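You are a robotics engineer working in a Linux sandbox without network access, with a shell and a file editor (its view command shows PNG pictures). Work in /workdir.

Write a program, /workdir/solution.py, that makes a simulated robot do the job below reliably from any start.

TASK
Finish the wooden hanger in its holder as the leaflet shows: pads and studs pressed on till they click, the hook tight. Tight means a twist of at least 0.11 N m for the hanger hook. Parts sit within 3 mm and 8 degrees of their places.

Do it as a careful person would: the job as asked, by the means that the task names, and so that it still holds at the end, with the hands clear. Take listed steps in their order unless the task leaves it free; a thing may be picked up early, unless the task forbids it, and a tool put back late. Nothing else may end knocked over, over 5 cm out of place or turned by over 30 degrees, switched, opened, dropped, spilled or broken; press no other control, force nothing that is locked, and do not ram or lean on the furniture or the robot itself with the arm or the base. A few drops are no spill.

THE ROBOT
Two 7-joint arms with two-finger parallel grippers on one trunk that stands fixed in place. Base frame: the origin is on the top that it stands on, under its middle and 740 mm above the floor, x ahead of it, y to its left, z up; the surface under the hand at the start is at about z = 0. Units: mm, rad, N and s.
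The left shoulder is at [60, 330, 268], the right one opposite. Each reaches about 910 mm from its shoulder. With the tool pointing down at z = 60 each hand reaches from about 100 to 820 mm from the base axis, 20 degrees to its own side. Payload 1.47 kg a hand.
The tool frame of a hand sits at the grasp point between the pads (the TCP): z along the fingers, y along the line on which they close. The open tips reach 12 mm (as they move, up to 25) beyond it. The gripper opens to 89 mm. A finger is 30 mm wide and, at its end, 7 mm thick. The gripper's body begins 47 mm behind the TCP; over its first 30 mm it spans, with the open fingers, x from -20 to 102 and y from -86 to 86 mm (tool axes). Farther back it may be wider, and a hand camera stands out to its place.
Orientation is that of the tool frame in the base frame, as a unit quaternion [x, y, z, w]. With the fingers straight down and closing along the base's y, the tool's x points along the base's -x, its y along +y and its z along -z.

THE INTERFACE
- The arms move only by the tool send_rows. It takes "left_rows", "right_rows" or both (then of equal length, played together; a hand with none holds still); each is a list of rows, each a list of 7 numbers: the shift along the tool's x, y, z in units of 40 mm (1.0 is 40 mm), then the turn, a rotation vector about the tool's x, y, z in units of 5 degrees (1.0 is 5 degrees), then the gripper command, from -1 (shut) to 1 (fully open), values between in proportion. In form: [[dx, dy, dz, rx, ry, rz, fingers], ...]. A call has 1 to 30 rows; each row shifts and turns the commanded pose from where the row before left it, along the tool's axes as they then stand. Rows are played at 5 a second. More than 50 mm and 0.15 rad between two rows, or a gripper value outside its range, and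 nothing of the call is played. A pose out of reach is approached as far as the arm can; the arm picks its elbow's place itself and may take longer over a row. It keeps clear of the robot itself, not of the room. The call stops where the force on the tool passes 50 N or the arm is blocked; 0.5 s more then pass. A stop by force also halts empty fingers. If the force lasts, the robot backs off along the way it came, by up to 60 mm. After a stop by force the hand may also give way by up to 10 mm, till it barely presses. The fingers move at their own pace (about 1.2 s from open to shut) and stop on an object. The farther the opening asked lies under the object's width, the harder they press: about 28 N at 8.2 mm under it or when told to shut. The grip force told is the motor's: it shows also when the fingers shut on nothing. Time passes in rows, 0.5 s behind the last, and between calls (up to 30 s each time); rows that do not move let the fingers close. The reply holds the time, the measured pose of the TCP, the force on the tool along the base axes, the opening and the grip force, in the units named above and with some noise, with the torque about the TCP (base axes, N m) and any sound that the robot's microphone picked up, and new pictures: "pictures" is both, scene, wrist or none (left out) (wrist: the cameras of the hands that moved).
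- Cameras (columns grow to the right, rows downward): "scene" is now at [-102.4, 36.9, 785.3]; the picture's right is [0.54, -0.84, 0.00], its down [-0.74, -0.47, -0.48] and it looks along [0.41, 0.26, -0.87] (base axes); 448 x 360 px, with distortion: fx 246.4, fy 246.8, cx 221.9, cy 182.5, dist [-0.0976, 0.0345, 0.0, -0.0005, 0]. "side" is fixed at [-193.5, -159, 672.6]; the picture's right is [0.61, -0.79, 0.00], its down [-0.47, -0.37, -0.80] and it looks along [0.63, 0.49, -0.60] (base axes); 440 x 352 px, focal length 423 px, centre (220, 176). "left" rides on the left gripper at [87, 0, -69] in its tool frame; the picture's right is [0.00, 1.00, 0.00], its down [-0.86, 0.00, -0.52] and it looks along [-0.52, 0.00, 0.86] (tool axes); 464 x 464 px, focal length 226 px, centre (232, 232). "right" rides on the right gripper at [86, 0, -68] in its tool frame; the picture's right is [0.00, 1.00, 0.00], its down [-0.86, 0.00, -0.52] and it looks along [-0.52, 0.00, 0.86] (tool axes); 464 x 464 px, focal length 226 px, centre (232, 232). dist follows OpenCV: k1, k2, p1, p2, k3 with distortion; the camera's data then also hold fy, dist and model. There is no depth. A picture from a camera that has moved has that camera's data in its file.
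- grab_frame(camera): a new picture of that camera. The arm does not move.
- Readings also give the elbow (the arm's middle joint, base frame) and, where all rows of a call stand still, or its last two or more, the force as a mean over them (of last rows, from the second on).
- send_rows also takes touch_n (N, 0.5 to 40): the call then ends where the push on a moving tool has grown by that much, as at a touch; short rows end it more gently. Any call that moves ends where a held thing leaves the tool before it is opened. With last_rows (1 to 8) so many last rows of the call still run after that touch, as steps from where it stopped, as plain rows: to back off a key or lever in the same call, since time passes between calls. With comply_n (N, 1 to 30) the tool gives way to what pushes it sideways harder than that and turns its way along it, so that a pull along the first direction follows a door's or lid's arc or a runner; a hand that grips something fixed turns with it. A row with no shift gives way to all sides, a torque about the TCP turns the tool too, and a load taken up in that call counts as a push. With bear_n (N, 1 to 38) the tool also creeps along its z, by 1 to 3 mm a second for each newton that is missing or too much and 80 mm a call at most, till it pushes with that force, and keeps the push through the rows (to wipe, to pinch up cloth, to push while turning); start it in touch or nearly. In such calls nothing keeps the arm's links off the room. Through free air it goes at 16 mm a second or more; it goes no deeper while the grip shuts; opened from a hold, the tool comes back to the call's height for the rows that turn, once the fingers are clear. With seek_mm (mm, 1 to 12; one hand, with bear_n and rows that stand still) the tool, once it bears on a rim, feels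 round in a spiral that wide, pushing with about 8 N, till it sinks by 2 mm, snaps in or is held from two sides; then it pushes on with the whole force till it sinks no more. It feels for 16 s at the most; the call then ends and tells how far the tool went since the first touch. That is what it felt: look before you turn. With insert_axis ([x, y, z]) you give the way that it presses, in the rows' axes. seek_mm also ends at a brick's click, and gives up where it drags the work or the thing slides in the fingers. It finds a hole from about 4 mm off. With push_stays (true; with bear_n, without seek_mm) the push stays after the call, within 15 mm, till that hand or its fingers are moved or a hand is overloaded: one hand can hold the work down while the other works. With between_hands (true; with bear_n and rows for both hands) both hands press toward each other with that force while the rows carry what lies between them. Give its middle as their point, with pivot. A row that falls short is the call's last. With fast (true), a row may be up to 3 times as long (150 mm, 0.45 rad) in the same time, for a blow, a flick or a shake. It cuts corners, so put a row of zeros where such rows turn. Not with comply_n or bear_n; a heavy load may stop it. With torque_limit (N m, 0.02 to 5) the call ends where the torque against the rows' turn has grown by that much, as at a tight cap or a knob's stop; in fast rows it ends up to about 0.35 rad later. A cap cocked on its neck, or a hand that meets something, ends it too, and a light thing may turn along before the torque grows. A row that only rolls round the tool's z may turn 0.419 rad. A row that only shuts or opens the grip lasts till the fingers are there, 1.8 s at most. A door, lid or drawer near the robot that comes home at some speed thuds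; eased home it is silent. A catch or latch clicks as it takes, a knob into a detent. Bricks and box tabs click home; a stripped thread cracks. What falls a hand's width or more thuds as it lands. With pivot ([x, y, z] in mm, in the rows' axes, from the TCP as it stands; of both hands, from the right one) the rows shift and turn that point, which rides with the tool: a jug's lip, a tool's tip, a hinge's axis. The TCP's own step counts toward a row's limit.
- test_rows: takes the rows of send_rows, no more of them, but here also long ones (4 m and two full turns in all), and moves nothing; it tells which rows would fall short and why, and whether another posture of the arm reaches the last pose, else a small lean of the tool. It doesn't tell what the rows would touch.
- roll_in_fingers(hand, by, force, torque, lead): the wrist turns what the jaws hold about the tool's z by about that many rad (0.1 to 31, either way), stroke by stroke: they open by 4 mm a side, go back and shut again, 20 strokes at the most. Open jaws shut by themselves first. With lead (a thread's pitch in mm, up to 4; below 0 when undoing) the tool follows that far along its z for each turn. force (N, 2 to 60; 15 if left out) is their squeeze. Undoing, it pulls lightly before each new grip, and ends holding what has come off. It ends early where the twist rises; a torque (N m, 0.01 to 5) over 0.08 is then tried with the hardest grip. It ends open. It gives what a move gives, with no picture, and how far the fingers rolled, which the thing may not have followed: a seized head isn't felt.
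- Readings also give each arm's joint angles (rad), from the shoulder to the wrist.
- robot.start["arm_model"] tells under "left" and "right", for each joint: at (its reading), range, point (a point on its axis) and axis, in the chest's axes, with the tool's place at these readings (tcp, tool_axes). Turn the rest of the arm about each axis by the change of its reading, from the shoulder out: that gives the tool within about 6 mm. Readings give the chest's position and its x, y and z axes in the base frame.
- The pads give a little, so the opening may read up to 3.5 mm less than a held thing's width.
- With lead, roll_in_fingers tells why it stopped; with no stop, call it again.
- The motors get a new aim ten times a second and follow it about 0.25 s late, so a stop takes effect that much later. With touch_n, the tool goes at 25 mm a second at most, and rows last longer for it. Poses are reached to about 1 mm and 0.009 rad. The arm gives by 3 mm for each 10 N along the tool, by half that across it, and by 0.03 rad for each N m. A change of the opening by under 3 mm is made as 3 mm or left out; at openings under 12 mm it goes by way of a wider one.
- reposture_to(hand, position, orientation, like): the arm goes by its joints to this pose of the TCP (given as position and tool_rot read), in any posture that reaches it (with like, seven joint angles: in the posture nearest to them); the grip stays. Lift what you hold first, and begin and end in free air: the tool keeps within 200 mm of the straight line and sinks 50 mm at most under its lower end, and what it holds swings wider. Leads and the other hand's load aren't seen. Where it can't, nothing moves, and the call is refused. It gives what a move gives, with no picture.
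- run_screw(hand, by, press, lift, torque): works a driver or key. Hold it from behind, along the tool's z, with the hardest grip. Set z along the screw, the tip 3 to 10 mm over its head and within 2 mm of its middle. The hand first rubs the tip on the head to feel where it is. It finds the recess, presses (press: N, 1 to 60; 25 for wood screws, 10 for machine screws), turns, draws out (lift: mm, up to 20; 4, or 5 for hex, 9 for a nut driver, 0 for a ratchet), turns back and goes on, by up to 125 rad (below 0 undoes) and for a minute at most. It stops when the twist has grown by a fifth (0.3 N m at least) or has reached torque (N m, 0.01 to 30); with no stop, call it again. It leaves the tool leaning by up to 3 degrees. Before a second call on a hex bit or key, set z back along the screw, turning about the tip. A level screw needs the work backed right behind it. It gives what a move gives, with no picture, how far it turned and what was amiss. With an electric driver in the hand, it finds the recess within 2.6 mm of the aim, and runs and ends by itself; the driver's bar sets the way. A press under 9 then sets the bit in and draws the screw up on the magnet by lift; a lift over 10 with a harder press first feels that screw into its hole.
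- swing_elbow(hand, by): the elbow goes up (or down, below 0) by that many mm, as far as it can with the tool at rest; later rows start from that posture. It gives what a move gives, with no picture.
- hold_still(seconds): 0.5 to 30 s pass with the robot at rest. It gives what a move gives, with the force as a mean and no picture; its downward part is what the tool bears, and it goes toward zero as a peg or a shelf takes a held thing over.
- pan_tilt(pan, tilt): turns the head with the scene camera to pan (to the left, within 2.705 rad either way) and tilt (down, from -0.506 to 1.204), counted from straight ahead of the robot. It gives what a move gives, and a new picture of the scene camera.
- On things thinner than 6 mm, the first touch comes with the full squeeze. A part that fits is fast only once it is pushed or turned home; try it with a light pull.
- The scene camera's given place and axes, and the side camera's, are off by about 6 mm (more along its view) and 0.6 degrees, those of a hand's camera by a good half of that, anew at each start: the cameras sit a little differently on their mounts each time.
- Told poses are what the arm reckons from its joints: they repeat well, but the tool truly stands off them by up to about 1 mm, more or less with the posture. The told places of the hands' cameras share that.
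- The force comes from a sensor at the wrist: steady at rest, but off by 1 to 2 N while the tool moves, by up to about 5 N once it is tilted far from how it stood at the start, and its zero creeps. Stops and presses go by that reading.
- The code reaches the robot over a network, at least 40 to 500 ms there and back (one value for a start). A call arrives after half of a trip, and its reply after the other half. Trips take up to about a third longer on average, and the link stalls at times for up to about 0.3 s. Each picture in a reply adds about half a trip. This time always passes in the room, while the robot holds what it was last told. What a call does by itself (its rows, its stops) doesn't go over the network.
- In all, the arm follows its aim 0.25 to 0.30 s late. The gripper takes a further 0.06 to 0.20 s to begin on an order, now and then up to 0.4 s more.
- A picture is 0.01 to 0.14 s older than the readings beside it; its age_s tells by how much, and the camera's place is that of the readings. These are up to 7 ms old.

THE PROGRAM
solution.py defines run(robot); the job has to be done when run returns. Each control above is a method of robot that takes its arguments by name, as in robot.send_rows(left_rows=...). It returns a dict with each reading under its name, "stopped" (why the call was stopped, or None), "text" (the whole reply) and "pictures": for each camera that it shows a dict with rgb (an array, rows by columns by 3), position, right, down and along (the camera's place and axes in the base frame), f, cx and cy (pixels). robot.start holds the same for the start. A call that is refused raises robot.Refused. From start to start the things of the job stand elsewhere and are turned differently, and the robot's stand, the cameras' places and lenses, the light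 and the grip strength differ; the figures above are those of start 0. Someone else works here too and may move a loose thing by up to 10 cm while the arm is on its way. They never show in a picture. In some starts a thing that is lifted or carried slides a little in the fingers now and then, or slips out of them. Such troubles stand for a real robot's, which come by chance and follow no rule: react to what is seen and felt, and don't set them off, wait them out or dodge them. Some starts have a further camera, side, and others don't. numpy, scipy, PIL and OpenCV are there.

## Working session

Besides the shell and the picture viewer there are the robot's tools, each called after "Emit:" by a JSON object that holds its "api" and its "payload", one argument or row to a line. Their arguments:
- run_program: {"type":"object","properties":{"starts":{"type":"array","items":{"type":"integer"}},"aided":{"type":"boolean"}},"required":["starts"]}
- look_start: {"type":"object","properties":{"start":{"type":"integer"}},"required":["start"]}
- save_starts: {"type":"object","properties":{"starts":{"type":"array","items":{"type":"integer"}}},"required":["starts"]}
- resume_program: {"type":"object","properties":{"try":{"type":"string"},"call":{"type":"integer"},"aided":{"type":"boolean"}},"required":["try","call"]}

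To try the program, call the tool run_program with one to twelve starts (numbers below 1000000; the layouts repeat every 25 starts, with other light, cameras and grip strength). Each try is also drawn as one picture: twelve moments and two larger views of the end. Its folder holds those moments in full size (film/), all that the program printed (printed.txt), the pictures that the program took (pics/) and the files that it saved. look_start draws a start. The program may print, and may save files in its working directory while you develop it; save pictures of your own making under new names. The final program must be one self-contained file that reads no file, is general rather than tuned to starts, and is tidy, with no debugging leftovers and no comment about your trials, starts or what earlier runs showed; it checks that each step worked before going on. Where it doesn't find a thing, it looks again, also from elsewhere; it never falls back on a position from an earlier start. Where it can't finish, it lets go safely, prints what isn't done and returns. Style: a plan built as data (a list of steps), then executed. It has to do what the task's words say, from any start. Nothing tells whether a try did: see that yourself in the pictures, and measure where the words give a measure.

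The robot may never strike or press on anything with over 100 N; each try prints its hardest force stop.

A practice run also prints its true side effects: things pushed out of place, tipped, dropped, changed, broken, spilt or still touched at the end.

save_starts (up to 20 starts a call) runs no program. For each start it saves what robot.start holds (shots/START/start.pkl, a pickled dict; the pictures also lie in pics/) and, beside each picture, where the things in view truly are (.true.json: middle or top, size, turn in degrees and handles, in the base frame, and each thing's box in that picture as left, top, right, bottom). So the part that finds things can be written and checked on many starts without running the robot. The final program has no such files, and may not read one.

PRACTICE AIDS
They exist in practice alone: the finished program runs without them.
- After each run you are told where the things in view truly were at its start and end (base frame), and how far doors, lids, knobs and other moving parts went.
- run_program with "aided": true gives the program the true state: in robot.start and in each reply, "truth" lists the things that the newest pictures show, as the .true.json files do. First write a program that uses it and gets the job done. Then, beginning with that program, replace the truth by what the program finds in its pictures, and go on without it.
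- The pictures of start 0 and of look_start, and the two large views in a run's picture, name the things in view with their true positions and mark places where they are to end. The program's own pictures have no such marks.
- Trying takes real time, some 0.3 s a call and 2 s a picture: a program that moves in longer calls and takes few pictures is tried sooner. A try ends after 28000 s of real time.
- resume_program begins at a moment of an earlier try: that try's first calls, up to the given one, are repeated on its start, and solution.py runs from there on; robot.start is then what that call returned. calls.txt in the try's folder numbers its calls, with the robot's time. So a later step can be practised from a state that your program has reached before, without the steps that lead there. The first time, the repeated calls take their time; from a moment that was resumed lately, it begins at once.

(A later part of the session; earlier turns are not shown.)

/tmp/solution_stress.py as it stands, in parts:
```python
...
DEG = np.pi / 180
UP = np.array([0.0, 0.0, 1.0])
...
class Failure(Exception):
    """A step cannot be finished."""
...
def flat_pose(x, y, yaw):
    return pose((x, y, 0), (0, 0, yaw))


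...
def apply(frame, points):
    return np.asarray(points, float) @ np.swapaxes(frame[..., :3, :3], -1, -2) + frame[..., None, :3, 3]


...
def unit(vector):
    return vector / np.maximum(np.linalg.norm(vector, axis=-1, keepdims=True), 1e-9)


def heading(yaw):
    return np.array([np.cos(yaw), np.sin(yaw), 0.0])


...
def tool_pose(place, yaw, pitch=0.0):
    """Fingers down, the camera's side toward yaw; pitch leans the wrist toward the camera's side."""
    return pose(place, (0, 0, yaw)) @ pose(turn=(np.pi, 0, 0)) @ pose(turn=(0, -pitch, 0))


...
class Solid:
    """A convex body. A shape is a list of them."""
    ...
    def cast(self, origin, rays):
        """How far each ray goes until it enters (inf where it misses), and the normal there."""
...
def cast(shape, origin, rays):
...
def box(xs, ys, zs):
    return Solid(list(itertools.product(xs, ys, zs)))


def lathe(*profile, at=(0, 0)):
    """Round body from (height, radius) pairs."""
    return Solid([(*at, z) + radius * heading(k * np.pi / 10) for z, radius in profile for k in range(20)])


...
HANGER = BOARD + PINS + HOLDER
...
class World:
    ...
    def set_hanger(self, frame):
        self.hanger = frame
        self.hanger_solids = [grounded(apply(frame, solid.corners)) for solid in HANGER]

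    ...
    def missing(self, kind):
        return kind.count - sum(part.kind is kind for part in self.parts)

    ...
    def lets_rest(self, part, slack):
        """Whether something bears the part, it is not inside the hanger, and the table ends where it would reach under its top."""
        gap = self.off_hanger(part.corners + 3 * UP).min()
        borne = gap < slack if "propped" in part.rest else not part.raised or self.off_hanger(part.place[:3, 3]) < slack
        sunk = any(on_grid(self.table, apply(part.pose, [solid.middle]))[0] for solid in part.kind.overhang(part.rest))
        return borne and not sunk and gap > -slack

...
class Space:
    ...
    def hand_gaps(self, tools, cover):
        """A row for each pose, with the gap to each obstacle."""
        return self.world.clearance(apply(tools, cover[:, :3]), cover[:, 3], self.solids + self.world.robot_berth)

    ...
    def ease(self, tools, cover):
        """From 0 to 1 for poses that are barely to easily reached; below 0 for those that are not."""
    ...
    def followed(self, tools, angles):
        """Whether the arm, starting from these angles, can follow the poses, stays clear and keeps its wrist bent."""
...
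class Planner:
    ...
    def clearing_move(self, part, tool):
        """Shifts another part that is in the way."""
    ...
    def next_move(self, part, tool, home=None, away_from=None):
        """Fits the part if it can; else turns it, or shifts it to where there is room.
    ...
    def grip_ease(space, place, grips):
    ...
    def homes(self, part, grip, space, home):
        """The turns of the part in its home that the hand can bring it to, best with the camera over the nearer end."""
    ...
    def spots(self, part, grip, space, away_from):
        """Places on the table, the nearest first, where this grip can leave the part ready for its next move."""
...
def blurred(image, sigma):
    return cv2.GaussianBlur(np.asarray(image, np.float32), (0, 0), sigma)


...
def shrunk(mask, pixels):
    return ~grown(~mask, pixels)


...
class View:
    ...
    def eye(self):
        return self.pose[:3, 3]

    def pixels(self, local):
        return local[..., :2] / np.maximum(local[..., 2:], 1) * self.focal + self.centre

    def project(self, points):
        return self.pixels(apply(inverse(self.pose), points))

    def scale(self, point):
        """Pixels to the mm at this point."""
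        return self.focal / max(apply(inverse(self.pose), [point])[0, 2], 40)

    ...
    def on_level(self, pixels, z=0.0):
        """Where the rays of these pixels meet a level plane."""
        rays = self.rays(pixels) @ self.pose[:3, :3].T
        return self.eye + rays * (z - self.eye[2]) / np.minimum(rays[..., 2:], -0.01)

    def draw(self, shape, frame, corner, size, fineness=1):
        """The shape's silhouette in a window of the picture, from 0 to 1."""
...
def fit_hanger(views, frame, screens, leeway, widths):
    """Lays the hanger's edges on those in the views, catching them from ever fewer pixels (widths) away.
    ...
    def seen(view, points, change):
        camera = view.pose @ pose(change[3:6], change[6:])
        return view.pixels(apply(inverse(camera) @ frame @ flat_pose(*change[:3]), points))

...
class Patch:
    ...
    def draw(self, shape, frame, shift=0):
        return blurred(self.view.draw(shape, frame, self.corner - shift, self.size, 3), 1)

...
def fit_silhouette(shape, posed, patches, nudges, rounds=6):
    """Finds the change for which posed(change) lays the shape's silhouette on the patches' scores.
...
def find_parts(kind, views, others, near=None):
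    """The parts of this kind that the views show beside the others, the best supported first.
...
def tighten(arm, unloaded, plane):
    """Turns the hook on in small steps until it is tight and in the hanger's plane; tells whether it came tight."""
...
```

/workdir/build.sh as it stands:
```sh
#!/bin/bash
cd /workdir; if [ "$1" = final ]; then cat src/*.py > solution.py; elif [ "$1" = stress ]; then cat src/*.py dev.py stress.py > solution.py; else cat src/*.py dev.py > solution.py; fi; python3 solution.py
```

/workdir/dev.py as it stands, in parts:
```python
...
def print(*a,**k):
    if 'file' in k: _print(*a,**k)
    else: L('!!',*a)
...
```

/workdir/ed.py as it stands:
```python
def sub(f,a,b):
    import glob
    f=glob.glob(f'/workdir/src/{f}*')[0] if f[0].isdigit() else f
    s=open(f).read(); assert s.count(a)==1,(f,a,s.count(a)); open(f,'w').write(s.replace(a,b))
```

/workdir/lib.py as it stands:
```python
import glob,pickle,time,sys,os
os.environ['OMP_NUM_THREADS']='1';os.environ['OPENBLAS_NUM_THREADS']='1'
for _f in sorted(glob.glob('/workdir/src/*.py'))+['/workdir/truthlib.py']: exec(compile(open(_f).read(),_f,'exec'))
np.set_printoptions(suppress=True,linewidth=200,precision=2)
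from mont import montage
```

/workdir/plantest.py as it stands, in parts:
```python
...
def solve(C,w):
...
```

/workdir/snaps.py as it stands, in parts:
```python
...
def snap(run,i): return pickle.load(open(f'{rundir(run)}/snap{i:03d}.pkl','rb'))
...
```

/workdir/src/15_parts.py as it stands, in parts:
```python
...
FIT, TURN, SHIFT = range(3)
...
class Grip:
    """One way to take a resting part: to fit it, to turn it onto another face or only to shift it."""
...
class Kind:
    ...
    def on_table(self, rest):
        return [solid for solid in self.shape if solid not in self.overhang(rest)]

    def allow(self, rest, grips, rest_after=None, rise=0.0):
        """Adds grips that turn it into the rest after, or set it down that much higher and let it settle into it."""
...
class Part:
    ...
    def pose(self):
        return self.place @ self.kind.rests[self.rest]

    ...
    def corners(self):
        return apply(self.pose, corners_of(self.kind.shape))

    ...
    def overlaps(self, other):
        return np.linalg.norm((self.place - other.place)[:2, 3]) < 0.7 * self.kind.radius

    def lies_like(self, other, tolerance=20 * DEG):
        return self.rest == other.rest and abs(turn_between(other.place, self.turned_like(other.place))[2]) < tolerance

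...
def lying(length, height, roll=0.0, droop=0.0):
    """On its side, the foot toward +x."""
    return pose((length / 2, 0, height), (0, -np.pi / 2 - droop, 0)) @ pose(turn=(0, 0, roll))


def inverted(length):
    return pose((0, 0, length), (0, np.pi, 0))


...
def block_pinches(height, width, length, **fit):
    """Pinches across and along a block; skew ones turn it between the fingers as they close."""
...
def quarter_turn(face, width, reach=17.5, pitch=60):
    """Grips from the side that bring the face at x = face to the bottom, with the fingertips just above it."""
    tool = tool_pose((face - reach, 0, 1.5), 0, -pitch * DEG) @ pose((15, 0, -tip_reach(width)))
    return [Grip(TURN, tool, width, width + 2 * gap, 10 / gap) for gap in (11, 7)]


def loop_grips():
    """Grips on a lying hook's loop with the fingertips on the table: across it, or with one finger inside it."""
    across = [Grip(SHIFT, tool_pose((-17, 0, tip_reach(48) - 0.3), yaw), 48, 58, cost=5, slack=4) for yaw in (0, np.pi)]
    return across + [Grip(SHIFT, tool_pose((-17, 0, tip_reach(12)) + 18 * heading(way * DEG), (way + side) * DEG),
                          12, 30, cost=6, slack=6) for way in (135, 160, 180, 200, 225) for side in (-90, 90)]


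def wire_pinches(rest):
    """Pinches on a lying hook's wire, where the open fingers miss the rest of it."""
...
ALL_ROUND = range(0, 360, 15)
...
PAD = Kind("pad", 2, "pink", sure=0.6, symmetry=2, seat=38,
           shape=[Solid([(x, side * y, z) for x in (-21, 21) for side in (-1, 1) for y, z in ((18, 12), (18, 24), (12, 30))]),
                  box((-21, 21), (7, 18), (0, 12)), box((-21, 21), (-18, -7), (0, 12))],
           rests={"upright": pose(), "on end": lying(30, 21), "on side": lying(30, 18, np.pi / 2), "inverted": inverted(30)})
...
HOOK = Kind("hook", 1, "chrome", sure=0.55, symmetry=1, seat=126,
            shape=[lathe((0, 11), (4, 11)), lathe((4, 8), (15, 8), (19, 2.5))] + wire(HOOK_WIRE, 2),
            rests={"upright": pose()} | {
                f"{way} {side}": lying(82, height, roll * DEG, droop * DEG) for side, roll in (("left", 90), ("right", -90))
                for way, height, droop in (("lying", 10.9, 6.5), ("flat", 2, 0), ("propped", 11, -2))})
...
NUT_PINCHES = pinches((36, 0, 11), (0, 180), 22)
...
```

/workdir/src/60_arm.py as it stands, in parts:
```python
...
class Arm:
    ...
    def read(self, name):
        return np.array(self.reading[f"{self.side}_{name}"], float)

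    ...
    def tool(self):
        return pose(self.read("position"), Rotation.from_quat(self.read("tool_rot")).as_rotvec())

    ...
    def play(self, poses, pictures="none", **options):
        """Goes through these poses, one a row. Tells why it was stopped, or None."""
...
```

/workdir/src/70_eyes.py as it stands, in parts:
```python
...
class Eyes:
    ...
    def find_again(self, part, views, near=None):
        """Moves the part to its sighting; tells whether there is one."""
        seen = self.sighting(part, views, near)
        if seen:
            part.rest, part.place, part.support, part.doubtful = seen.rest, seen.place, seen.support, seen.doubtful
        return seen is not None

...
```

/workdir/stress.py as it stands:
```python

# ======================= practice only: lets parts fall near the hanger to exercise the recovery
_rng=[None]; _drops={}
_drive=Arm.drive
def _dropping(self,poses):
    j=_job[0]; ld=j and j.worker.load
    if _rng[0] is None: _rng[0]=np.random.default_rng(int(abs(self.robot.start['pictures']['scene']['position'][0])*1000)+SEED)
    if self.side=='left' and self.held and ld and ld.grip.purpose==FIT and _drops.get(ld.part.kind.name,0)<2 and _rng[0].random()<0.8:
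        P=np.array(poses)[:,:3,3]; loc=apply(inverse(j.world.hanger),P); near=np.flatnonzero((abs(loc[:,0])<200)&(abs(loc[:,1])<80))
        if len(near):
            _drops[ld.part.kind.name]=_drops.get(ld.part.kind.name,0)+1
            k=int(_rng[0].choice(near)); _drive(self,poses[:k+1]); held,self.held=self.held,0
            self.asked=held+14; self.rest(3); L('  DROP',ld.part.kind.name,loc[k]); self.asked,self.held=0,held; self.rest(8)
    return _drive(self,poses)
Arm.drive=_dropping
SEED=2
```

```bash
cd /workdir && cat > tidy1.py <<'EOF'
from ed import sub
sub('10','''BEHIND_LEAFLET = [Solid(apply(flat_pose(0, 185, yaw), box((-900, 900), (0, 600), (0, 1200)).corners)) for yaw in (-0.2, 0.2)]''',
'''BEHIND_LEAFLET = [Solid(apply(flat_pose(0, 185, yaw), box((-900, 900), (0, 600), (0, 1200)).corners))
                  for yaw in (-0.2, 0.2)]''')
sub('10','''        knuckle = np.linspace((0, side * (half + 8), tip - 50), (0, side * (47 + 0.36 * opening), -44 - 0.3 * opening), 4)''',
'''        knuckle = np.linspace((0, side * (half + 8), tip - 50),
                              (0, side * (47 + 0.36 * opening), -44 - 0.3 * opening), 4)''')
sub('15','''                replace(grip, tool=turned @ grip.tool, rest_after=rest_after, tool_after=motion @ grip.tool) for grip in grips)''',
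'''                replace(grip, tool=turned @ grip.tool, rest_after=rest_after, tool_after=motion @ grip.tool)
                for grip in grips)''')
sub('15','''            grips += [Grip(SHIFT, pose(point, (0, 0, yaw * DEG)) @ tool, width, width + 2 * gap, awkward + 10 / gap, slack)
                      for yaw in yaws for gap in (9, 4)]''',
'''            grips += [Grip(SHIFT, pose(point, (0, 0, yaw * DEG)) @ tool, width, width + 2 * gap,
                           awkward + 10 / gap, slack) for yaw in yaws for gap in (9, 4)]''')
sub('15','''                                       for x in range(-15, 16, 5) for side in (-1, 1) for y in (0, 7)]) for grip in grips])''',
'''                                       for x in range(-15, 16, 5) for side in (-1, 1) for y in (0, 7)])
                     for grip in grips])''')
sub('15','''            shape=[lathe((0, 7.5), (9, 7.5), (13, 5.2)), lathe((13, 5.2), (16, 5.2)), lathe((16, 5.2), (19, 8), (23, 8), (25, 6))],''',
'''            shape=[lathe((0, 7.5), (9, 7.5), (13, 5.2)), lathe((13, 5.2), (16, 5.2)),
                   lathe((16, 5.2), (19, 8), (23, 8), (25, 6))],''')
sub('15','''           shape=[Solid([(x, side * y, z) for x in (-21, 21) for side in (-1, 1) for y, z in ((18, 12), (18, 24), (12, 30))]),''',
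'''           shape=[Solid([(x, side * y, z) for x in (-21, 21) for side in (-1, 1)
                         for y, z in ((18, 12), (18, 24), (12, 30))]),''')
sub('15','''"on side": lying(30, 18, np.pi / 2), "inverted": inverted(30)})''','''"on side": lying(30, 18, np.pi / 2),
                  "inverted": inverted(30)})''')
sub('15','''for pad_rest, pad_width, pad_length in (("upright", 36, 42), ("inverted", 36, 42), ("on end", 36, 30), ("on side", 42, 30)):
    PAD.allow(pad_rest, block_pinches(18, pad_width, pad_length, tips=5, overlap=-5))''',
'''for pad_rest, *pad_size in (("upright", 36, 42), ("inverted", 36, 42), ("on end", 36, 30), ("on side", 42, 30)):
    PAD.allow(pad_rest, block_pinches(18, *pad_size, tips=5, overlap=-5))''')
sub('15','''                f"{way} {side}": lying(82, height, roll * DEG, droop * DEG) for side, roll in (("left", 90), ("right", -90))
''','''                f"{way} {side}": lying(82, height, roll * DEG, droop * DEG)
                for side, roll in (("left", 90), ("right", -90))
''')
sub('15','''for hook_side in ("left", "right"):
    HOOK.allow(f"lying {hook_side}", quarter_turn(41, 16, reach=15, pitch=63), "upright")
    HOOK.allow(f"lying {hook_side}", NUT_PINCHES + loop_grips() + wire_pinches(f"lying {hook_side}"))
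    HOOK.allow(f"propped {hook_side}", NUT_PINCHES + wire_pinches(f"propped {hook_side}"), f"lying {hook_side}", rise=0.5)
    HOOK.allow(f"flat {hook_side}", loop_grips(), f"lying {hook_side}", rise=9)''',
'''for hook_side in ("left", "right"):
    hook_lying, hook_propped = f"lying {hook_side}", f"propped {hook_side}"
    HOOK.allow(hook_lying, quarter_turn(41, 16, reach=15, pitch=63), "upright")
    HOOK.allow(hook_lying, NUT_PINCHES + loop_grips() + wire_pinches(hook_lying))
    HOOK.allow(hook_propped, NUT_PINCHES + wire_pinches(hook_propped), hook_lying, rise=0.5)
    HOOK.allow(f"flat {hook_side}", loop_grips(), hook_lying, rise=9)''')
sub('30','''        """Whether something bears the part, it is not inside the hanger, and the table ends where it would reach under its top."""
''','''        """Whether something bears the part, and it is sunk neither into the hanger nor into the table."""
''')
sub('40','''                step = (slope @ np.linalg.solve(np.swapaxes(slope, 1, 2) @ slope + 1e-3 * np.eye(6), error[..., None]))[..., 0]''',
'''                damped = np.swapaxes(slope, 1, 2) @ slope + 1e-3 * np.eye(6)
                step = (slope @ np.linalg.solve(damped, error[..., None]))[..., 0]''')
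sub('40','''                if (self.hand_gaps(tools, cover) > margins).all() and self.followed([*tools, (over + goal) / 2, goal], angles):''',
'''                clear = (self.hand_gaps(tools, cover) > margins).all()
                if clear and self.followed([*tools, (over + goal) / 2, goal], angles):''')
sub('50','''                targets = self.homes(part, grip, space, home) if purpose == FIT else self.spots(part, grip, space, away_from)''',
'''                targets = (self.homes(part, grip, space, home) if purpose == FIT
                           else self.spots(part, grip, space, away_from))''')
sub('50','''        targets = np.array([home @ flat_pose(0, 0, k * 2 * np.pi / part.kind.symmetry) for k in range(part.kind.symmetry)])''',
'''        turns = part.kind.symmetry
        targets = np.array([home @ flat_pose(0, 0, k * 2 * np.pi / turns) for k in range(turns)])''')
sub('50','''        ways = np.linalg.norm(spots - part.middle, axis=1) + 0.5 * np.linalg.norm(spots - self.world.hanger[:3, 3], axis=1)''',
'''        ways = np.linalg.norm(spots - part.middle, axis=1)
        ways += 0.5 * np.linalg.norm(spots - self.world.hanger[:3, 3], axis=1)''')
sub('50','''                if ease[index] > 0.9 and all(
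                        self.grip_ease(later, targets[index] @ flat_pose(0, 0, yaw), onward).max() > 0.9 for yaw in (-0.25, 0, 0.25)):''',
'''                landings = (targets[index] @ flat_pose(0, 0, yaw) for yaw in (-0.25, 0, 0.25))
                if ease[index] > 0.9 and all(self.grip_ease(later, place, onward).max() > 0.9 for place in landings):''')
sub('60','''        """Goes to the elbow-up posture for this pose, with the shoulder twisted that far to the left under the upper arm."""''',
'''        """Goes to the elbow-up posture for this pose, with the shoulder twisted that far to the left."""''')
sub('65','''        sparkle = blurred(np.abs(light - cv2.medianBlur(np.clip(150 + 100 * light, 0, 255).astype(np.uint8), 21) / 100 + 1.5), 0.8)
        scores = {"wood": woody, "pink": rosiness / 0.5, "yellow": (yellow - 2.2 * np.maximum(red, 0)) / 0.8, "pale": paleness,
                  "chrome": np.maximum(paleness, shrunk(bare, 2) * sparkle / 0.45), "paper": (warmth < -0.15) & (light > 0),
                  "brown": (warmth > 0.2) | ((light < -0.35) & (warmth > -0.3))}''',
'''        ambient = cv2.medianBlur(np.clip(150 + 100 * light, 0, 255).astype(np.uint8), 21) / 100 - 1.5
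        sparkle = blurred(np.abs(light - ambient), 0.8)
        scores = {"wood": woody,
                  "pink": rosiness / 0.5,
                  "yellow": (yellow - 2.2 * np.maximum(red, 0)) / 0.8,
                  "pale": paleness,
                  "chrome": np.maximum(paleness, shrunk(bare, 2) * sparkle / 0.45),
                  "paper": (warmth < -0.15) & (light > 0),
                  "brown": (warmth > 0.2) | ((light < -0.35) & (warmth > -0.3))}''')
sub('65','''        rim = solid.corners[cv2.convexHull(view.project(apply(frame, solid.corners)).astype(np.float32), returnPoints=False)[:, 0]]
''','''        outline = cv2.convexHull(view.project(apply(frame, solid.corners)).astype(np.float32), returnPoints=False)
        rim = solid.corners[outline[:, 0]]
''')
sub('65','''    points = np.vstack([start + (np.arange(n)[:, None] + 0.5) / n * (end - start) for (start, end), n in zip(segments, counts)])''',
'''    points = np.vstack([start + (np.arange(n)[:, None] + 0.5) / n * (end - start)
                        for (start, end), n in zip(segments, counts)])''')
sub('65','''    (left, left_normals), (right, right_normals) = (cast(HANGER, eye, unit(points + side * aside - eye)) for side in (-1, 1))''',
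'''    left, left_normals = cast(HANGER, eye, unit(points - aside - eye))
    right, right_normals = cast(HANGER, eye, unit(points + aside - eye))''')
sub('65','''            pull = strengths * np.exp(-0.5 * ((offsets - (slopes @ change)[:, None]) / width) ** 2) * lengths[:, None] / 10
            change = np.linalg.solve(slopes.T @ (pull.sum(1)[:, None] * slopes) + np.eye(9), slopes.T @ pull @ offsets - total)''',
'''            nearness = np.exp(-0.5 * ((offsets - (slopes @ change)[:, None]) / width) ** 2)
            pull = strengths * nearness * lengths[:, None] / 10
            stiffness = slopes.T @ (pull.sum(1)[:, None] * slopes) + np.eye(9)
            change = np.linalg.solve(stiffness, slopes.T @ pull @ offsets - total)''')
sub('65','''        hiding = [solid for solid in view.world.hanger_solids if (solid.cast(view.eye, corners - view.eye)[0] < 0.98).any()]''',
'''        hiding = [solid for solid in view.world.hanger_solids
                  if (solid.cast(view.eye, corners - view.eye)[0] < 0.98).any()]''')
sub('65','''        reach = patch.size[0] // 4
''','''        reach, spot = patch.size[0] // 4, patch.view.on_level(centre, level + height) - height * UP
''')
sub('65','''            drawn = patch.draw(shape, pose(patch.view.on_level(centre, level + height) - height * UP, (0, 0, yaw)) @ lie)''',
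'''            drawn = patch.draw(shape, pose(spot, (0, 0, yaw)) @ lie)''')
sub('65','''            matches.append((match / (np.linalg.norm(model) + 1), yaw, patch.view.on_level(centre + at - reach, level + height)))''',
'''            point = patch.view.on_level(centre + at - reach, level + height)
            matches.append((match / (np.linalg.norm(model) + 1), yaw, point))''')
sub('65','''    guesses = sorted((guess for guess in guesses if patch.view.world.lets_rest(guess, 12)), key=lambda guess: -guess.support)''',
'''    guesses = best_first(guess for guess in guesses if patch.view.world.lets_rest(guess, 12))''')
sub('65','''def rough_guesses(kind, patch, level):''','''def best_first(parts):
    return sorted(parts, key=lambda part: -part.support)


def rough_guesses(kind, patch, level):''')
sub('65','''    """The area, the centre and the extent of each blob of this colour, in pixels. The higher level stands out of glare."""''',
'''    """Area, centre and extent of each blob of this colour, in pixels. The higher level stands out of glare."""''')
sub('65','''    change, part.support = fit_silhouette(kind.on_table(part.rest), lambda change: place @ flat_pose(*change) @ lie,
                                          [patch for patch in patches if patch.valid.any()], (0.7, 0.7, 1 / kind.radius))''',
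'''    change, part.support = fit_silhouette(
        kind.on_table(part.rest), lambda change: place @ flat_pose(*change) @ lie,
        [patch for patch in patches if patch.valid.any()], (0.7, 0.7, 1 / kind.radius))''')
sub('65','''            if 0.45 < extent / view.scale(point) / kind.radius < 7 and (near is None or np.linalg.norm(point - near) < kind.radius + 15):''',
'''            close = near is None or np.linalg.norm(point - near) < kind.radius + 15
            if close and 0.45 < extent / view.scale(point) / kind.radius < 7:''')
sub('65','''        if sum(part.support for part in found
               if np.linalg.norm(view.project([part.middle])[0] - centre) < 0.6 * kind.radius * view.scale(point)) < 1.3:''',
'''        reach = 0.6 * kind.radius * view.scale(point)
        if sum(part.support for part in found if np.linalg.norm(view.project([part.middle])[0] - centre) < reach) < 1.3:''')
sub('65','''            found += sorted(guesses, key=lambda part: -part.support)[:1]
    found.sort(key=lambda part: -part.support)
    for part in found:
        part.doubtful = any(part.overlaps(rival) and not part.lies_like(rival) and rival.support > part.support - 0.008 for rival in tried)''',
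'''            found += best_first(guesses)[:1]
    found = best_first(found)
    for part in found:
        part.doubtful = any(part.overlaps(rival) and not part.lies_like(rival) and rival.support > part.support - 0.008
                            for rival in tried)''')
sub('70','''        """A view of the point from a clear place near by: from another side than other views, or with this yaw of the tool."""''',
'''        """A view of the point from a clear place near by: from another side than other views, or with this yaw."""''')
sub('70','''        choices = np.array(list(itertools.product(np.array(ALL_ROUND) * DEG, np.array((-15, 0, 15, 30)) * DEG, (1, 1.3, 1.7, 2.2))))''',
'''        choices = np.array(list(itertools.product(ALL_ROUND, (-15, 0, 15, 30), (1, 1.3, 1.7, 2.2)))) * (DEG, DEG, 1)''')
sub('70','''        tools = np.array([tool_pose(point, way, pitch) @ pose(-self.lens - far * distance * sight) for way, pitch, far in choices])''',
'''        tools = np.array([tool_pose(point, way, pitch) @ pose(-self.lens - far * distance * sight)
                          for way, pitch, far in choices])''')
sub('70','''        for aside in (10 * heading(way * np.pi / 2) for way in range(4)):''','''        pale_backdrop = self.world.leaflet_solids + self.world.robot_solids
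        for aside in (10 * heading(way * np.pi / 2) for way in range(4)):''')
sub('70','''cast(self.world.leaflet_solids + self.world.robot_solids, point + aside''','''cast(pale_backdrop, point + aside''')
sub('70','''        world.set_hanger(fit_hanger(views, world.hanger, world.robot_solids + world.leaflet_solids, leeway, (3, 2, 1.2, 1)))''',
'''        screens = world.robot_solids + world.leaflet_solids
        world.set_hanger(fit_hanger(views, world.hanger, screens, leeway, (3, 2, 1.2, 1)))''')
sub('70','''                world.parts += [part for part in find_parts(kind, views, world.parts) if part.support > least][:world.missing(kind)]''',
'''                found = [part for part in find_parts(kind, views, world.parts) if part.support > least]
                world.parts += found[:world.missing(kind)]''')
sub('70','''        return next((seen for seen in found if seen.support > least and np.linalg.norm(seen.middle - part.middle) < 250), None)''',
'''        alike = (seen for seen in found if seen.support > least and np.linalg.norm(seen.middle - part.middle) < 250)
        return next(alike, None)''')
sub('70','''        if gone or not self.find_again(part, part.views, part.middle) or np.linalg.norm((part.place - before.place)[:2, 3]) > 2.5:''',
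'''        there = not gone and self.find_again(part, part.views, part.middle)
        if not there or np.linalg.norm((part.place - before.place)[:2, 3]) > 2.5:''')
sub('80','''    """Lowers the load onto its pin. If it lands on the pin's rim, that high above home, feels for the hole with that force."""''',
'''    """Lowers the load onto its pin. If it lands on a rim, that high above home, feels for the hole with that force."""''')
sub('80','''    """Lets go of the hook's loop and takes it in this pose or half a turn from it, whichever leaves room for a stroke."""''',
'''    """Lets go of the loop and takes it in this pose or half a turn from it, whichever leaves room for a stroke."""''')
sub('80','''        stopped = arm.play([start @ pose((0, 0, angle / (2 * np.pi)), (0, 0, angle)) for angle in angles], torque_limit=0.1)
        if stopped and tighten(arm, unloaded, hanger):''','''        stroke = [start @ pose((0, 0, angle / (2 * np.pi)), (0, 0, angle)) for angle in angles]
        if arm.play(stroke, torque_limit=0.1) and tighten(arm, unloaded, hanger):''')
sub('80','''        raise Failure(f"the hook came tight {askew:.0f} degrees off its place, with up to {to_go / (2 * np.pi):.1f} turns to go")''',
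'''        raise Failure(f"the hook came tight {askew:.0f} degrees off its place, "
                      f"with up to {to_go / (2 * np.pi):.1f} turns to go")''')
sub('80','''            move = worker.planner.next_move(part, worker.arm.aim, home) or worker.planner.clearing_move(part, worker.arm.aim)''',
'''            move = (worker.planner.next_move(part, worker.arm.aim, home)
                    or worker.planner.clearing_move(part, worker.arm.aim))''')
sub('80','''TIGHT = 0.2                 # N m: safely over the 0.11 asked
THREAD_TURNS = 4            # it is 1 mm a turn; the hook seats after whole turns from where it was set on
TIGHTENING_ANGLE = 10 * DEG  # from seated to tight
STROKE_END = -130 * DEG     # the wrist's yaw, counted as in a stance''',
'''TIGHT = 0.2                     # N m: safely over the 0.11 asked
THREAD_TURNS = 4                # it is 1 mm a turn; the hook seats after whole turns from where it was set on
TIGHTENING_ANGLE = 10 * DEG     # from seated to tight
STROKE_END = -130 * DEG         # the wrist's yaw, counted as in a stance''')
EOF
python3 tidy1.py && ./build.sh && awk 'length>120 {print FILENAME":"FNR":"$0}' src/*.py; cat > unused.py <<'EOF'
import ast,re,glob,collections
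s=''.join(open(f).read() for f in sorted(glob.glob('/workdir/src/*.py')))
t=ast.parse(s)
use=collections.Counter()
for n in ast.walk(t):
    if isinstance(n,ast.Name) and isinstance(n.ctx,ast.Load): use[n.id]+=1
    if isinstance(n,ast.Attribute) and isinstance(n.ctx,ast.Load): use[n.attr]+=1
for n in ast.walk(t):
    if isinstance(n,(ast.FunctionDef,ast.ClassDef)) and not use[n.name] and not n.name.startswith('__'): print('def',n.name)
    if isinstance(n,ast.Attribute) and isinstance(n.ctx,ast.Store) and not use[n.attr]: print('attr',n.attr)
    if isinstance(n,ast.alias) and not use[n.asname or n.name]: print('import',n.name)
    if isinstance(n,ast.FunctionDef):
        loads={x.id for x in ast.walk(n) if isinstance(x,ast.Name) and isinstance(x.ctx,ast.Load)}
        st={x.id for x in ast.walk(n) if isinstance(x,ast.Name) and isinstance(x.ctx,ast.Store)}|{a.arg for a in n.args.args}
        for x in st-loads-{'_','self'}: print('local',n.name,x)
for n in t.body:
    if isinstance(n,ast.Assign):
        for x in ast.walk(n):
            if isinstance(x,ast.Name) and isinstance(x.ctx,ast.Store) and not use[x.id]: print('global',x.id)
EOF
python3 unused.py; cat plantest.py | head -50
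```

```text
def run
from snaps import *
from layouts import layout
def make(s):
    st=pickle.load(open(f'shots/{s}/start.pkl','rb')); C=[Chain(st['arm_model'][k],pose(st['chest position'])) for k in('left','right')]
    R=[d for d in sorted(glob.glob('runs/*')) if int(d.split('start')[1])%25==s and os.path.exists(d+'/snap011.pkl') and int(d[5:8])>=16]
    if R: return C,world_of(snap(R[-1][5:],11))
    T=layout(s); H,L=true_frames(T)
    if H is None and L is None: H=flat_pose(420,280,-np.pi/2)
    if H is None: H=L@pose((0,-70,0))
    if L is None: L=H@pose((0,80,0))
    w=World(C[0].foot,C[1].foot,(-101,45)); w.set_hanger(H); w.set_leaflet(L); w.parts=true_parts(T)
    G=apply(inverse(L),GRID.reshape(-1,3)).reshape(GRID.shape)
    edge=max(600,max(p.middle[1] for p in w.parts)+30)
    tab=(GRID[...,0]>-30)&(GRID[...,1]<edge)&(GRID[...,1]>-200)&(G[...,1]<200)&~((G[...,1]>0)&(abs(G[...,0])<210))
    tab&=np.linalg.norm(GRID-apply(H,[(530,0,0)])[0],axis=-1)>120
    w.set_table(tab); return C,w
def desc(c,t):
    s=c.stances(t); return f'r{s[0]:.0f}y{s[3]/DEG:.0f}p{s[4]/DEG:.0f}'
def solve(C,w):
    c=C[0]; pl,hp=Planner(c,c,w),Planner(C[1],c,w); tool=c.tools(np.array([300,0,300,0,0])); ht=C[1].tools(np.array([300,-.35,330,1.9,0])); log=[]
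    for step in PLAN:
        kind,home=step.kind,w.hanger@step.home; latest=None
        for it in range(7):
            cand=sorted([p for p in w.parts if p.kind is kind and not p.fitted],key=lambda p:(p is not latest,np.linalg.norm(p.middle-home[:3,3])))
            for p in cand:
                who=''; m=pl.next_move(p,tool,home) or pl.clearing_move(p,tool)
                if not m: who='R'; m=hp.next_move(p,ht)
                if m: break
            if not m: log.append(f'**NO {kind.name} {fp(cand[0].place).round()}**'); cand[0].fitted=True; cand[0].place=home; break
            g=m.grip; latest=m.part
            if g.purpose==SHIFT:
                e=pl.grip_ease(Space(C[bool(who)],w,[m.part]),m.part.place,[g])[0]
                log.append(f'{who}{m.part.kind.name[-4:]}'+(f'({desc(c,m.pick)}w{g.width}e{e:.1f})' if e<0.45 else '')+f'>{m.target[0,3]:.0f},{m.target[1,3]:.0f}')
            elif g.purpose==TURN: log.append('T')
            m.part.place,m.part.rest,tool=m.target,g.rest_after,m.drop; m.part.stops.append(m.target[:3,3])
            if g.purpose==FIT: m.part.fitted=True; break
    return log
if __name__=='__main__':
    for s in map(int,sys.argv[1:]) if sys.argv[1:] else range(25):
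        t=time.time(); print(s,' '.join(solve(*make(s))),round(time.time()-t),flush=True)
```

Emit:
{"api": "run_program", "payload": {
  "starts": [84],
  "aided": true
}}

```text
start 84: the program ran to its end; ended at 1747 s after 949 calls; force stops 0; side effects: none; picture: runs/036_start84/film.png
truly, at the start (base frame, mm): size ring middle [252.0, 451.0, 8.0], turned 138.0 degrees; shoulder pad middle [227.0, 328.0, 15.0], turned 7.0 degrees; strap stud middle [201.0, 398.0, 8.0], turned -20.0 degrees; shoulder pad middle [149.0, 295.0, 15.0], turned -86.0 degrees; strap stud middle [236.0, 177.0, 8.0], turned -74.0 degrees; hanger hook middle [163.0, 548.0, 7.0], turned -129.0 degrees; hanger leaflet middle [518.0, 424.0, 133.0], turned -88.0 degrees; small wooden hanger middle [350.0, 407.0, 75.0], turned -87.0 degrees; folded orange t-shirt middle [384.0, -463.0, 30.0], turned -85.0 degrees; folded white t-shirt middle [391.0, -469.0, 10.0], turned -88.0 degrees; small blue t-shirt middle [391.0, -120.0, 24.0], its own corners (two of the hem, then the upper outer ends) [[373.0, -99.0, 2.0], [328.0, -57.0, 3.0], [349.0, -47.0, 4.0], [450.0, -161.0, 1.0]], the middle of its top edge [391.0, 0.0, 2.0], 26% lying open
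truly, at the end (base frame, mm): size ring middle [252.0, 451.0, 8.0], turned 138.0 degrees; shoulder pad middle [227.0, 328.0, 15.0], turned 7.0 degrees; strap stud middle [111.0, 385.0, 8.0], turned -116.0 degrees; shoulder pad middle [149.0, 295.0, 15.0], turned -86.0 degrees; strap stud middle [346.0, 475.0, 91.0], turned 124.0 degrees; hanger hook middle [163.0, 548.0, 7.0], turned -129.0 degrees; folded orange t-shirt middle [384.0, -463.0, 30.0], turned -85.0 degrees; folded white t-shirt middle [391.0, -469.0, 10.0], turned -88.0 degrees; cedar block middle [193.0, -689.0, 9.0], turned -95.0 degrees; small blue t-shirt middle [391.0, -120.0, 24.0], its own corners (two of the hem, then the upper outer ends) [[373.0, -99.0, 2.0], [328.0, -57.0, 3.0], [349.0, -47.0, 4.0], [450.0, -161.0, 1.0]], the middle of its top edge [391.0, 0.0, 2.0], 26% lying open
```

```bash
cd /workdir && head -70 runs/036_start84/log.txt | cut -c1-220
```

```text
  reposture right None r300b-20z400y110p-0
  reposture left None r300b85z400y0p-0
parts [0, 1, 2, 3, 4, 5, 6, 7, 8, 9, 10] pad upright [228. 329.   7.] 0.95; pad upright [150. 295. 109.] 0.82; size ring upright [252. 452.  11.] 0.85; stud lying [235. 177. -73.] 0.92; stud lying [200. 399. -21.] 0.90; 
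hanger [350.1 407.7 -86.8] [([350.0, 407.0, 75.0], -87.0)] mount [-0.7  0.4 -5.3] [-0.33, 0.07, 0.14]
 see [11, 12] True stud lying [200.6 398.8 -20.8] 0.91  ([201.0, 398.0, 8.0], -20.0, 89)
t=141.5 left SHIFT stud r157b26z31y43p30 w 25 43 -> r323b-48z31y18p30 [ 275.   90. -120.]
 see [11, 12, 13] True stud lying [200.8 398.9 -20.9] 0.92  ([201.0, 398.0, 8.0], -20.0, 89)
!! press on the left stud: the fingers closed to 0.0 mm on the stud
 see [14] False blind ([111.0, 385.0, 8.0], -116.0, 87)
 see [15] False blind ([111.0, 385.0, 8.0], -116.0, 87)
 see [15] False stud lying [200.8 398.9 -20.9] 0.92  ([111.0, 385.0, 8.0], -116.0, 87)
 see [16] True stud lying [110.1 387.  -17.9] 0.7  ([111.0, 385.0, 8.0], -116.0, 87)
 see [17, 18] True stud lying [109.7 386.7 -18.1] 0.82 ? ([111.0, 385.0, 8.0], -116.0, 87)
 see [17, 18, 19] True stud lying [110.2 386.6 -18.8] 0.86 ? ([111.0, 385.0, 8.0], -116.0, 87)
 see [20] False blind ([111.0, 385.0, 8.0], -116.0, 87)
 see [17, 18, 19] True stud lying [110.2 386.6 -18.8] 0.86 ? ([111.0, 385.0, 8.0], -116.0, 87)
 see [21] False blind ([111.0, 385.0, 8.0], -116.0, 87)
 see [17, 18, 19] True stud lying [110.2 386.6 -18.8] 0.86 ? ([111.0, 385.0, 8.0], -116.0, 87)
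 see [17, 18, 19, 22] True stud lying [109.8 386.6 -18.4] 0.87 ? ([111.0, 385.0, 8.0], -116.0, 87)
 see [23, 24] True stud lying [234.9 177.1 -71.5] 0.9  ([236.0, 177.0, 8.0], -74.0, 89)
t=229.2 left SHIFT stud r236b-42z28y-30p8 w 16 34 -> r298b-43z28y73p8 [275. 125.  30.]
 see [23, 24, 25] True stud lying [235.3 177.2 -71.9] 0.91  ([236.0, 177.0, 8.0], -74.0, 89)
 see [26, 27] True stud lying [277.1 123.9  31.2] 0.85  ([278.0, 124.0, 8.0], -53.0, 87)
t=272.7 left TURN stud r295b-47z27y78p-60 w 16 38 -> r277b-45z32y75p29 [240. 125.  30.]
 see [26, 27, 28] True stud lying [277.3 124.   31. ] 0.88  ([278.0, 124.0, 8.0], -53.0, 87)
 see [29, 30] True stud upright [239.7 126.3   2.5] 0.84  ([241.0, 126.0, 13.0], 5.0, 0)
t=317.2 left FIT stud r272b-49z30y21p-0 w 16 36 -> r321b27z108y66p-0 [346.4 474.6 123.2]
 see [29, 30, 31] True stud upright [239.9 126.3  -0.4] 0.88  ([241.0, 126.0, 13.0], 5.0, 0)
  held 32 [346.6 474.1 162.7] 15.5 ([346.0, 476.0, 146.0], 125.0, 0)
    touc2.5 [0.6 0.8 8.1] F [-0.3 -0.1  0.1] o 15.5   
    bear8 seek4 [1.4 1.2 0.4] F [-1.1  0.3  0.6] o 15.5   it sank and bea 
    top 1.7
    touc28.3 [345.7 474.3 127.3] F [-0.4 -0.1 23.1] o 0.0 snap  
 see [22, 33] True stud lying [110.7 386.  161.6] 0.82 ? ([111.0, 385.0, 8.0], -116.0, 87)
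 see [22, 33, 34] True stud lying [111.  385.9 161.1] 0.86 ? ([111.0, 385.0, 8.0], -116.0, 87)
 see [35] False blind ([111.0, 385.0, 8.0], -116.0, 87)
 see [22, 33, 34] True stud lying [111.  385.9 161.1] 0.86 ? ([111.0, 385.0, 8.0], -116.0, 87)
 see [36] False blind ([111.0, 385.0, 8.0], -116.0, 87)
 see [22, 33, 34] True stud lying [111.  385.9 161.1] 0.86 ? ([111.0, 385.0, 8.0], -116.0, 87)
 see [22, 33, 34, 37] True stud lying [110.6 386.3 161.4] 0.86 ? ([111.0, 385.0, 8.0], -116.0, 87)
!! press on the right stud: found no stud that the fingers can get at
 see [37, 38] True stud lying [110.1 386.9 -18. ] 0.8 ? ([111.0, 385.0, 8.0], -116.0, 87)
 see [37, 38, 39] True stud lying [110.4 386.8 -18.6] 0.84 ? ([111.0, 385.0, 8.0], -116.0, 87)
 see [40] False blind ([111.0, 385.0, 8.0], -116.0, 87)
 see [37, 38, 39] True stud lying [110.4 386.8 -18.6] 0.84 ? ([111.0, 385.0, 8.0], -116.0, 87)
 see [41] False blind ([111.0, 385.0, 8.0], -116.0, 87)
 see [37, 38, 39] True stud lying [110.4 386.8 -18.6] 0.84 ? ([111.0, 385.0, 8.0], -116.0, 87)
 see [37, 38, 39, 42] True stud lying [110.9 386.6 161.5] 0.84 ? ([111.0, 385.0, 8.0], -116.0, 87)
!! press on the right stud: found no stud that the fingers can get at
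 see [42, 43] True stud lying [110.7 386.6 161.5] 0.79 ? ([111.0, 385.0, 8.0], -116.0, 87)
 see [44] False blind ([111.0, 385.0, 8.0], -116.0, 87)
 see [42, 43] True stud lying [110.7 386.6 161.5] 0.79 ? ([111.0, 385.0, 8.0], -116.0, 87)
 see [45] False blind ([111.0, 385.0, 8.0], -116.0, 87)
 see [42, 43] True stud lying [110.7 386.6 161.5] 0.79 ? ([111.0, 385.0, 8.0], -116.0, 87)
 see [42, 43, 46] True stud lying [110.3 386.7 161.2] 0.83 ? ([111.0, 385.0, 8.0], -116.0, 87)
 see [42, 43, 46, 47] True stud lying [110.7 386.4 161.3] 0.85 ? ([111.0, 385.0, 8.0], -116.0, 87)
!! press on the right stud: found no stud that the fingers can get at
 see [48] False blind ([111.0, 385.0, 8.0], -116.0, 87)
 see [47, 49] True stud lying [110.5 386.4 161. ] 0.78 ? ([111.0, 385.0, 8.0], -116.0, 87)
 see [50] False blind ([111.0, 385.0, 8.0], -116.0, 87)
 see [47, 49] True stud lying [110.5 386.4 161. ] 0.78 ? ([111.0, 385.0, 8.0], -116.0, 87)
 see [51] False blind ([111.0, 385.0, 8.0], -116.0, 87)
 see [51] False stud lying [110.5 386.4 161. ] 0.78 ? ([111.0, 385.0, 8.0], -116.0, 87)
 see [52] True stud lying [111.5 386.8 -21.9] 0.66  ([111.0, 385.0, 8.0], -116.0, 87)
 see [53, 54] True stud lying [110.1 386.6 -18.6] 0.8 ? ([111.0, 385.0, 8.0], -116.0, 87)
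 see [53, 54, 55] True stud lying [109.8 386.6 -18.2] 0.83 ? ([111.0, 385.0, 8.0], -116.0, 87)
 see [56] False blind ([111.0, 385.0, 8.0], -116.0, 87)
 see [53, 54, 55] True stud lying [109.8 386.6 -18.2] 0.83 ? ([111.0, 385.0, 8.0], -116.0, 87)
 see [57] False blind ([111.0, 385.0, 8.0], -116.0, 87)
 see [53, 54, 55] True stud lying [109.8 386.6 -18.2] 0.83 ? ([111.0, 385.0, 8.0], -116.0, 87)
```

```bash
cd /workdir && ls runs/036_start84 | grep -v snap; ls runs/036_start84/film; awk '{print}' runs/036_start84/calls.txt | sed -n 60,100p | cut -c1-260; cat t3.py
```

```text
calls.txt
film
film.png
log.txt
pics
printed.txt
solution.py
00_0s.png
01_51s.png
02_95s.png
03_184s.png
04_265s.png
05_410s.png
06_577s.png
07_865s.png
08_1017s.png
09_1256s.png
10_1492s.png
11_1747s.png
60 94.7 s send_rows
61 97.2 s send_rows
62 98.5 s swing_elbow
63 99.5 s send_rows
64 100.3 s send_rows
65 130.4 s test_rows
66 133.0 s send_rows
67 133.8 s send_rows
68 134.2 s test_rows
69 136.5 s send_rows
70 138.7 s send_rows
71 139.7 s send_rows
72 140.7 s send_rows
73 141.5 s send_rows
74 145.3 s send_rows
75 145.4 s test_rows
76 147.6 s send_rows
77 147.6 s test_rows
78 148.4 s send_rows
79 149.7 s send_rows
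80 152.5 s send_rows
81 155.6 s send_rows
82 157.6 s send_rows
83 159.6 s send_rows
84 161.6 s send_rows
85 162.6 s send_rows
86 162.8 s test_rows
87 164.2 s send_rows
88 165.0 s send_rows
89 165.4 s test_rows
90 171.6 s send_rows
91 172.4 s send_rows
92 173.3 s test_rows
93 175.5 s send_rows
94 176.7 s swing_elbow
95 178.7 s send_rows
96 180.0 s swing_elbow
97 180.8 s send_rows
98 182.1 s test_rows
99 184.3 s send_rows
100 185.7 s swing_elbow
from snaps import *
from PIL import Image
rows=[]
for run,c,I in (('034_start50',(375,15,12.),(153,154,158,159,160,161)),('034_start51',(362,171,11.),(103,104,105,108,109,110)),('034_start54',(545,260,39.),(126,129,130,131,132,133))):
    ims=[]
    for i in I:
        r=snap(run,i); w=world_of(r); v=view_of(r,w); ims.append(crop(v,np.array(c),70,230))
    print(apply(inverse(w.hanger),[c]),[t for t in r['truth'] if 'hook' in t['name']])
    rows.append(np.hstack(ims))
Image.fromarray(np.vstack(rows)).save('v/a.png')
```

```bash
cd /workdir && cat snaps.py; cat > t3.py <<'EOF'
from snaps import *
from PIL import Image
ims=[snap('036_start84',i)['pictures']['left']['rgb'] for i in (13,14,16,17,18,22)]
Image.fromarray(np.vstack([np.hstack(ims[:3]),np.hstack(ims[3:])])).save('v/a.png')
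EOF
python3 t3.py
```

```text
from lib import *
def fp(T): return np.r_[T[:2,3],azimuth(T[:,0])/DEG]
KN={k.name:k for k in (STUD,PAD,RING,HOOK)}
def rundir(n): return sorted(glob.glob(f'/workdir/runs/{n}*'))[0] if isinstance(n,str) else sorted(glob.glob(f'/workdir/runs/{n:03d}_*'))[0]
def snap(run,i): return pickle.load(open(f'{rundir(run)}/snap{i:03d}.pkl','rb'))
def leaf_frame(C):
    a,b=sorted(C[np.abs(C[:,2]-2)<0.1],key=lambda p:-p[1]); return flat_pose(*(a+b)[:2]/2,azimuth(b-a))
def world_of(r):
    w=World(np.array([60,330,0.]),np.array([60,-330,0.]),(-101,45))
    if r['hanger'] is not None:
        w.set_hanger(r['hanger']); w.set_leaflet(leaf_frame(r['leaf'][0])) if r['leaf'] else 0
        w.set_table((np.unpackbits(r['table'])[:w.table.size].reshape(w.table.shape)>0)|(bool(r['leaf']) and (np.abs(apply(inverse(leaf_frame(r['leaf'][0])), GRID)[..., :2]) < (195, 15)).all(2)))
    w.parts=[Part(KN[n],rest,pl,fitted=f) for n,rest,pl,f in r['parts']]
    return w
def view_of(r,w=None,mount=None):
    side=list(r['pictures'])[0]
    T=pose(r[side+'_position'],Rotation.from_quat(r[side+'_tool_rot']).as_rotvec())
    v=View(r['pictures'][side],T,r[side+'_opening'],r['mount'].copy() if mount is None else mount); v.rgb=r['pictures'][side]['rgb']; v.r=r
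    w=w or world_of(r); v.sort_colours(w); return v
def crop(v,point,rad,size=300,draw=(),img=None):
    c=v.project([point])[0]; h=rad*v.scale(point); k=size/(2*h)
    M=np.array([[k,0,size/2-k*c[0]],[0,k,size/2-k*c[1]]])
    im=cv2.warpAffine(v.rgb if img is None else img,M,(size,size),flags=cv2.INTER_CUBIC)
    if im.ndim==2: im=np.dstack([np.clip(im*200+50,0,255).astype('u1')]*3)
    im=np.ascontiguousarray(im)
    for n,(shape,frame) in enumerate(draw):
        m=np.zeros((size,size),'u1')
        for s in shape:
            P=v.project(apply(frame,s.corners))@M[:,:2].T+M[:,2]
            cv2.fillConvexPoly(m,cv2.convexHull(np.rint(P).astype('i4')),255)
        cv2.drawContours(im,cv2.findContours(m,cv2.RETR_LIST,cv2.CHAIN_APPROX_NONE)[0],-1,[(255,0,0),(0,90,255),(0,200,0)][n%3],1)
    return im
```

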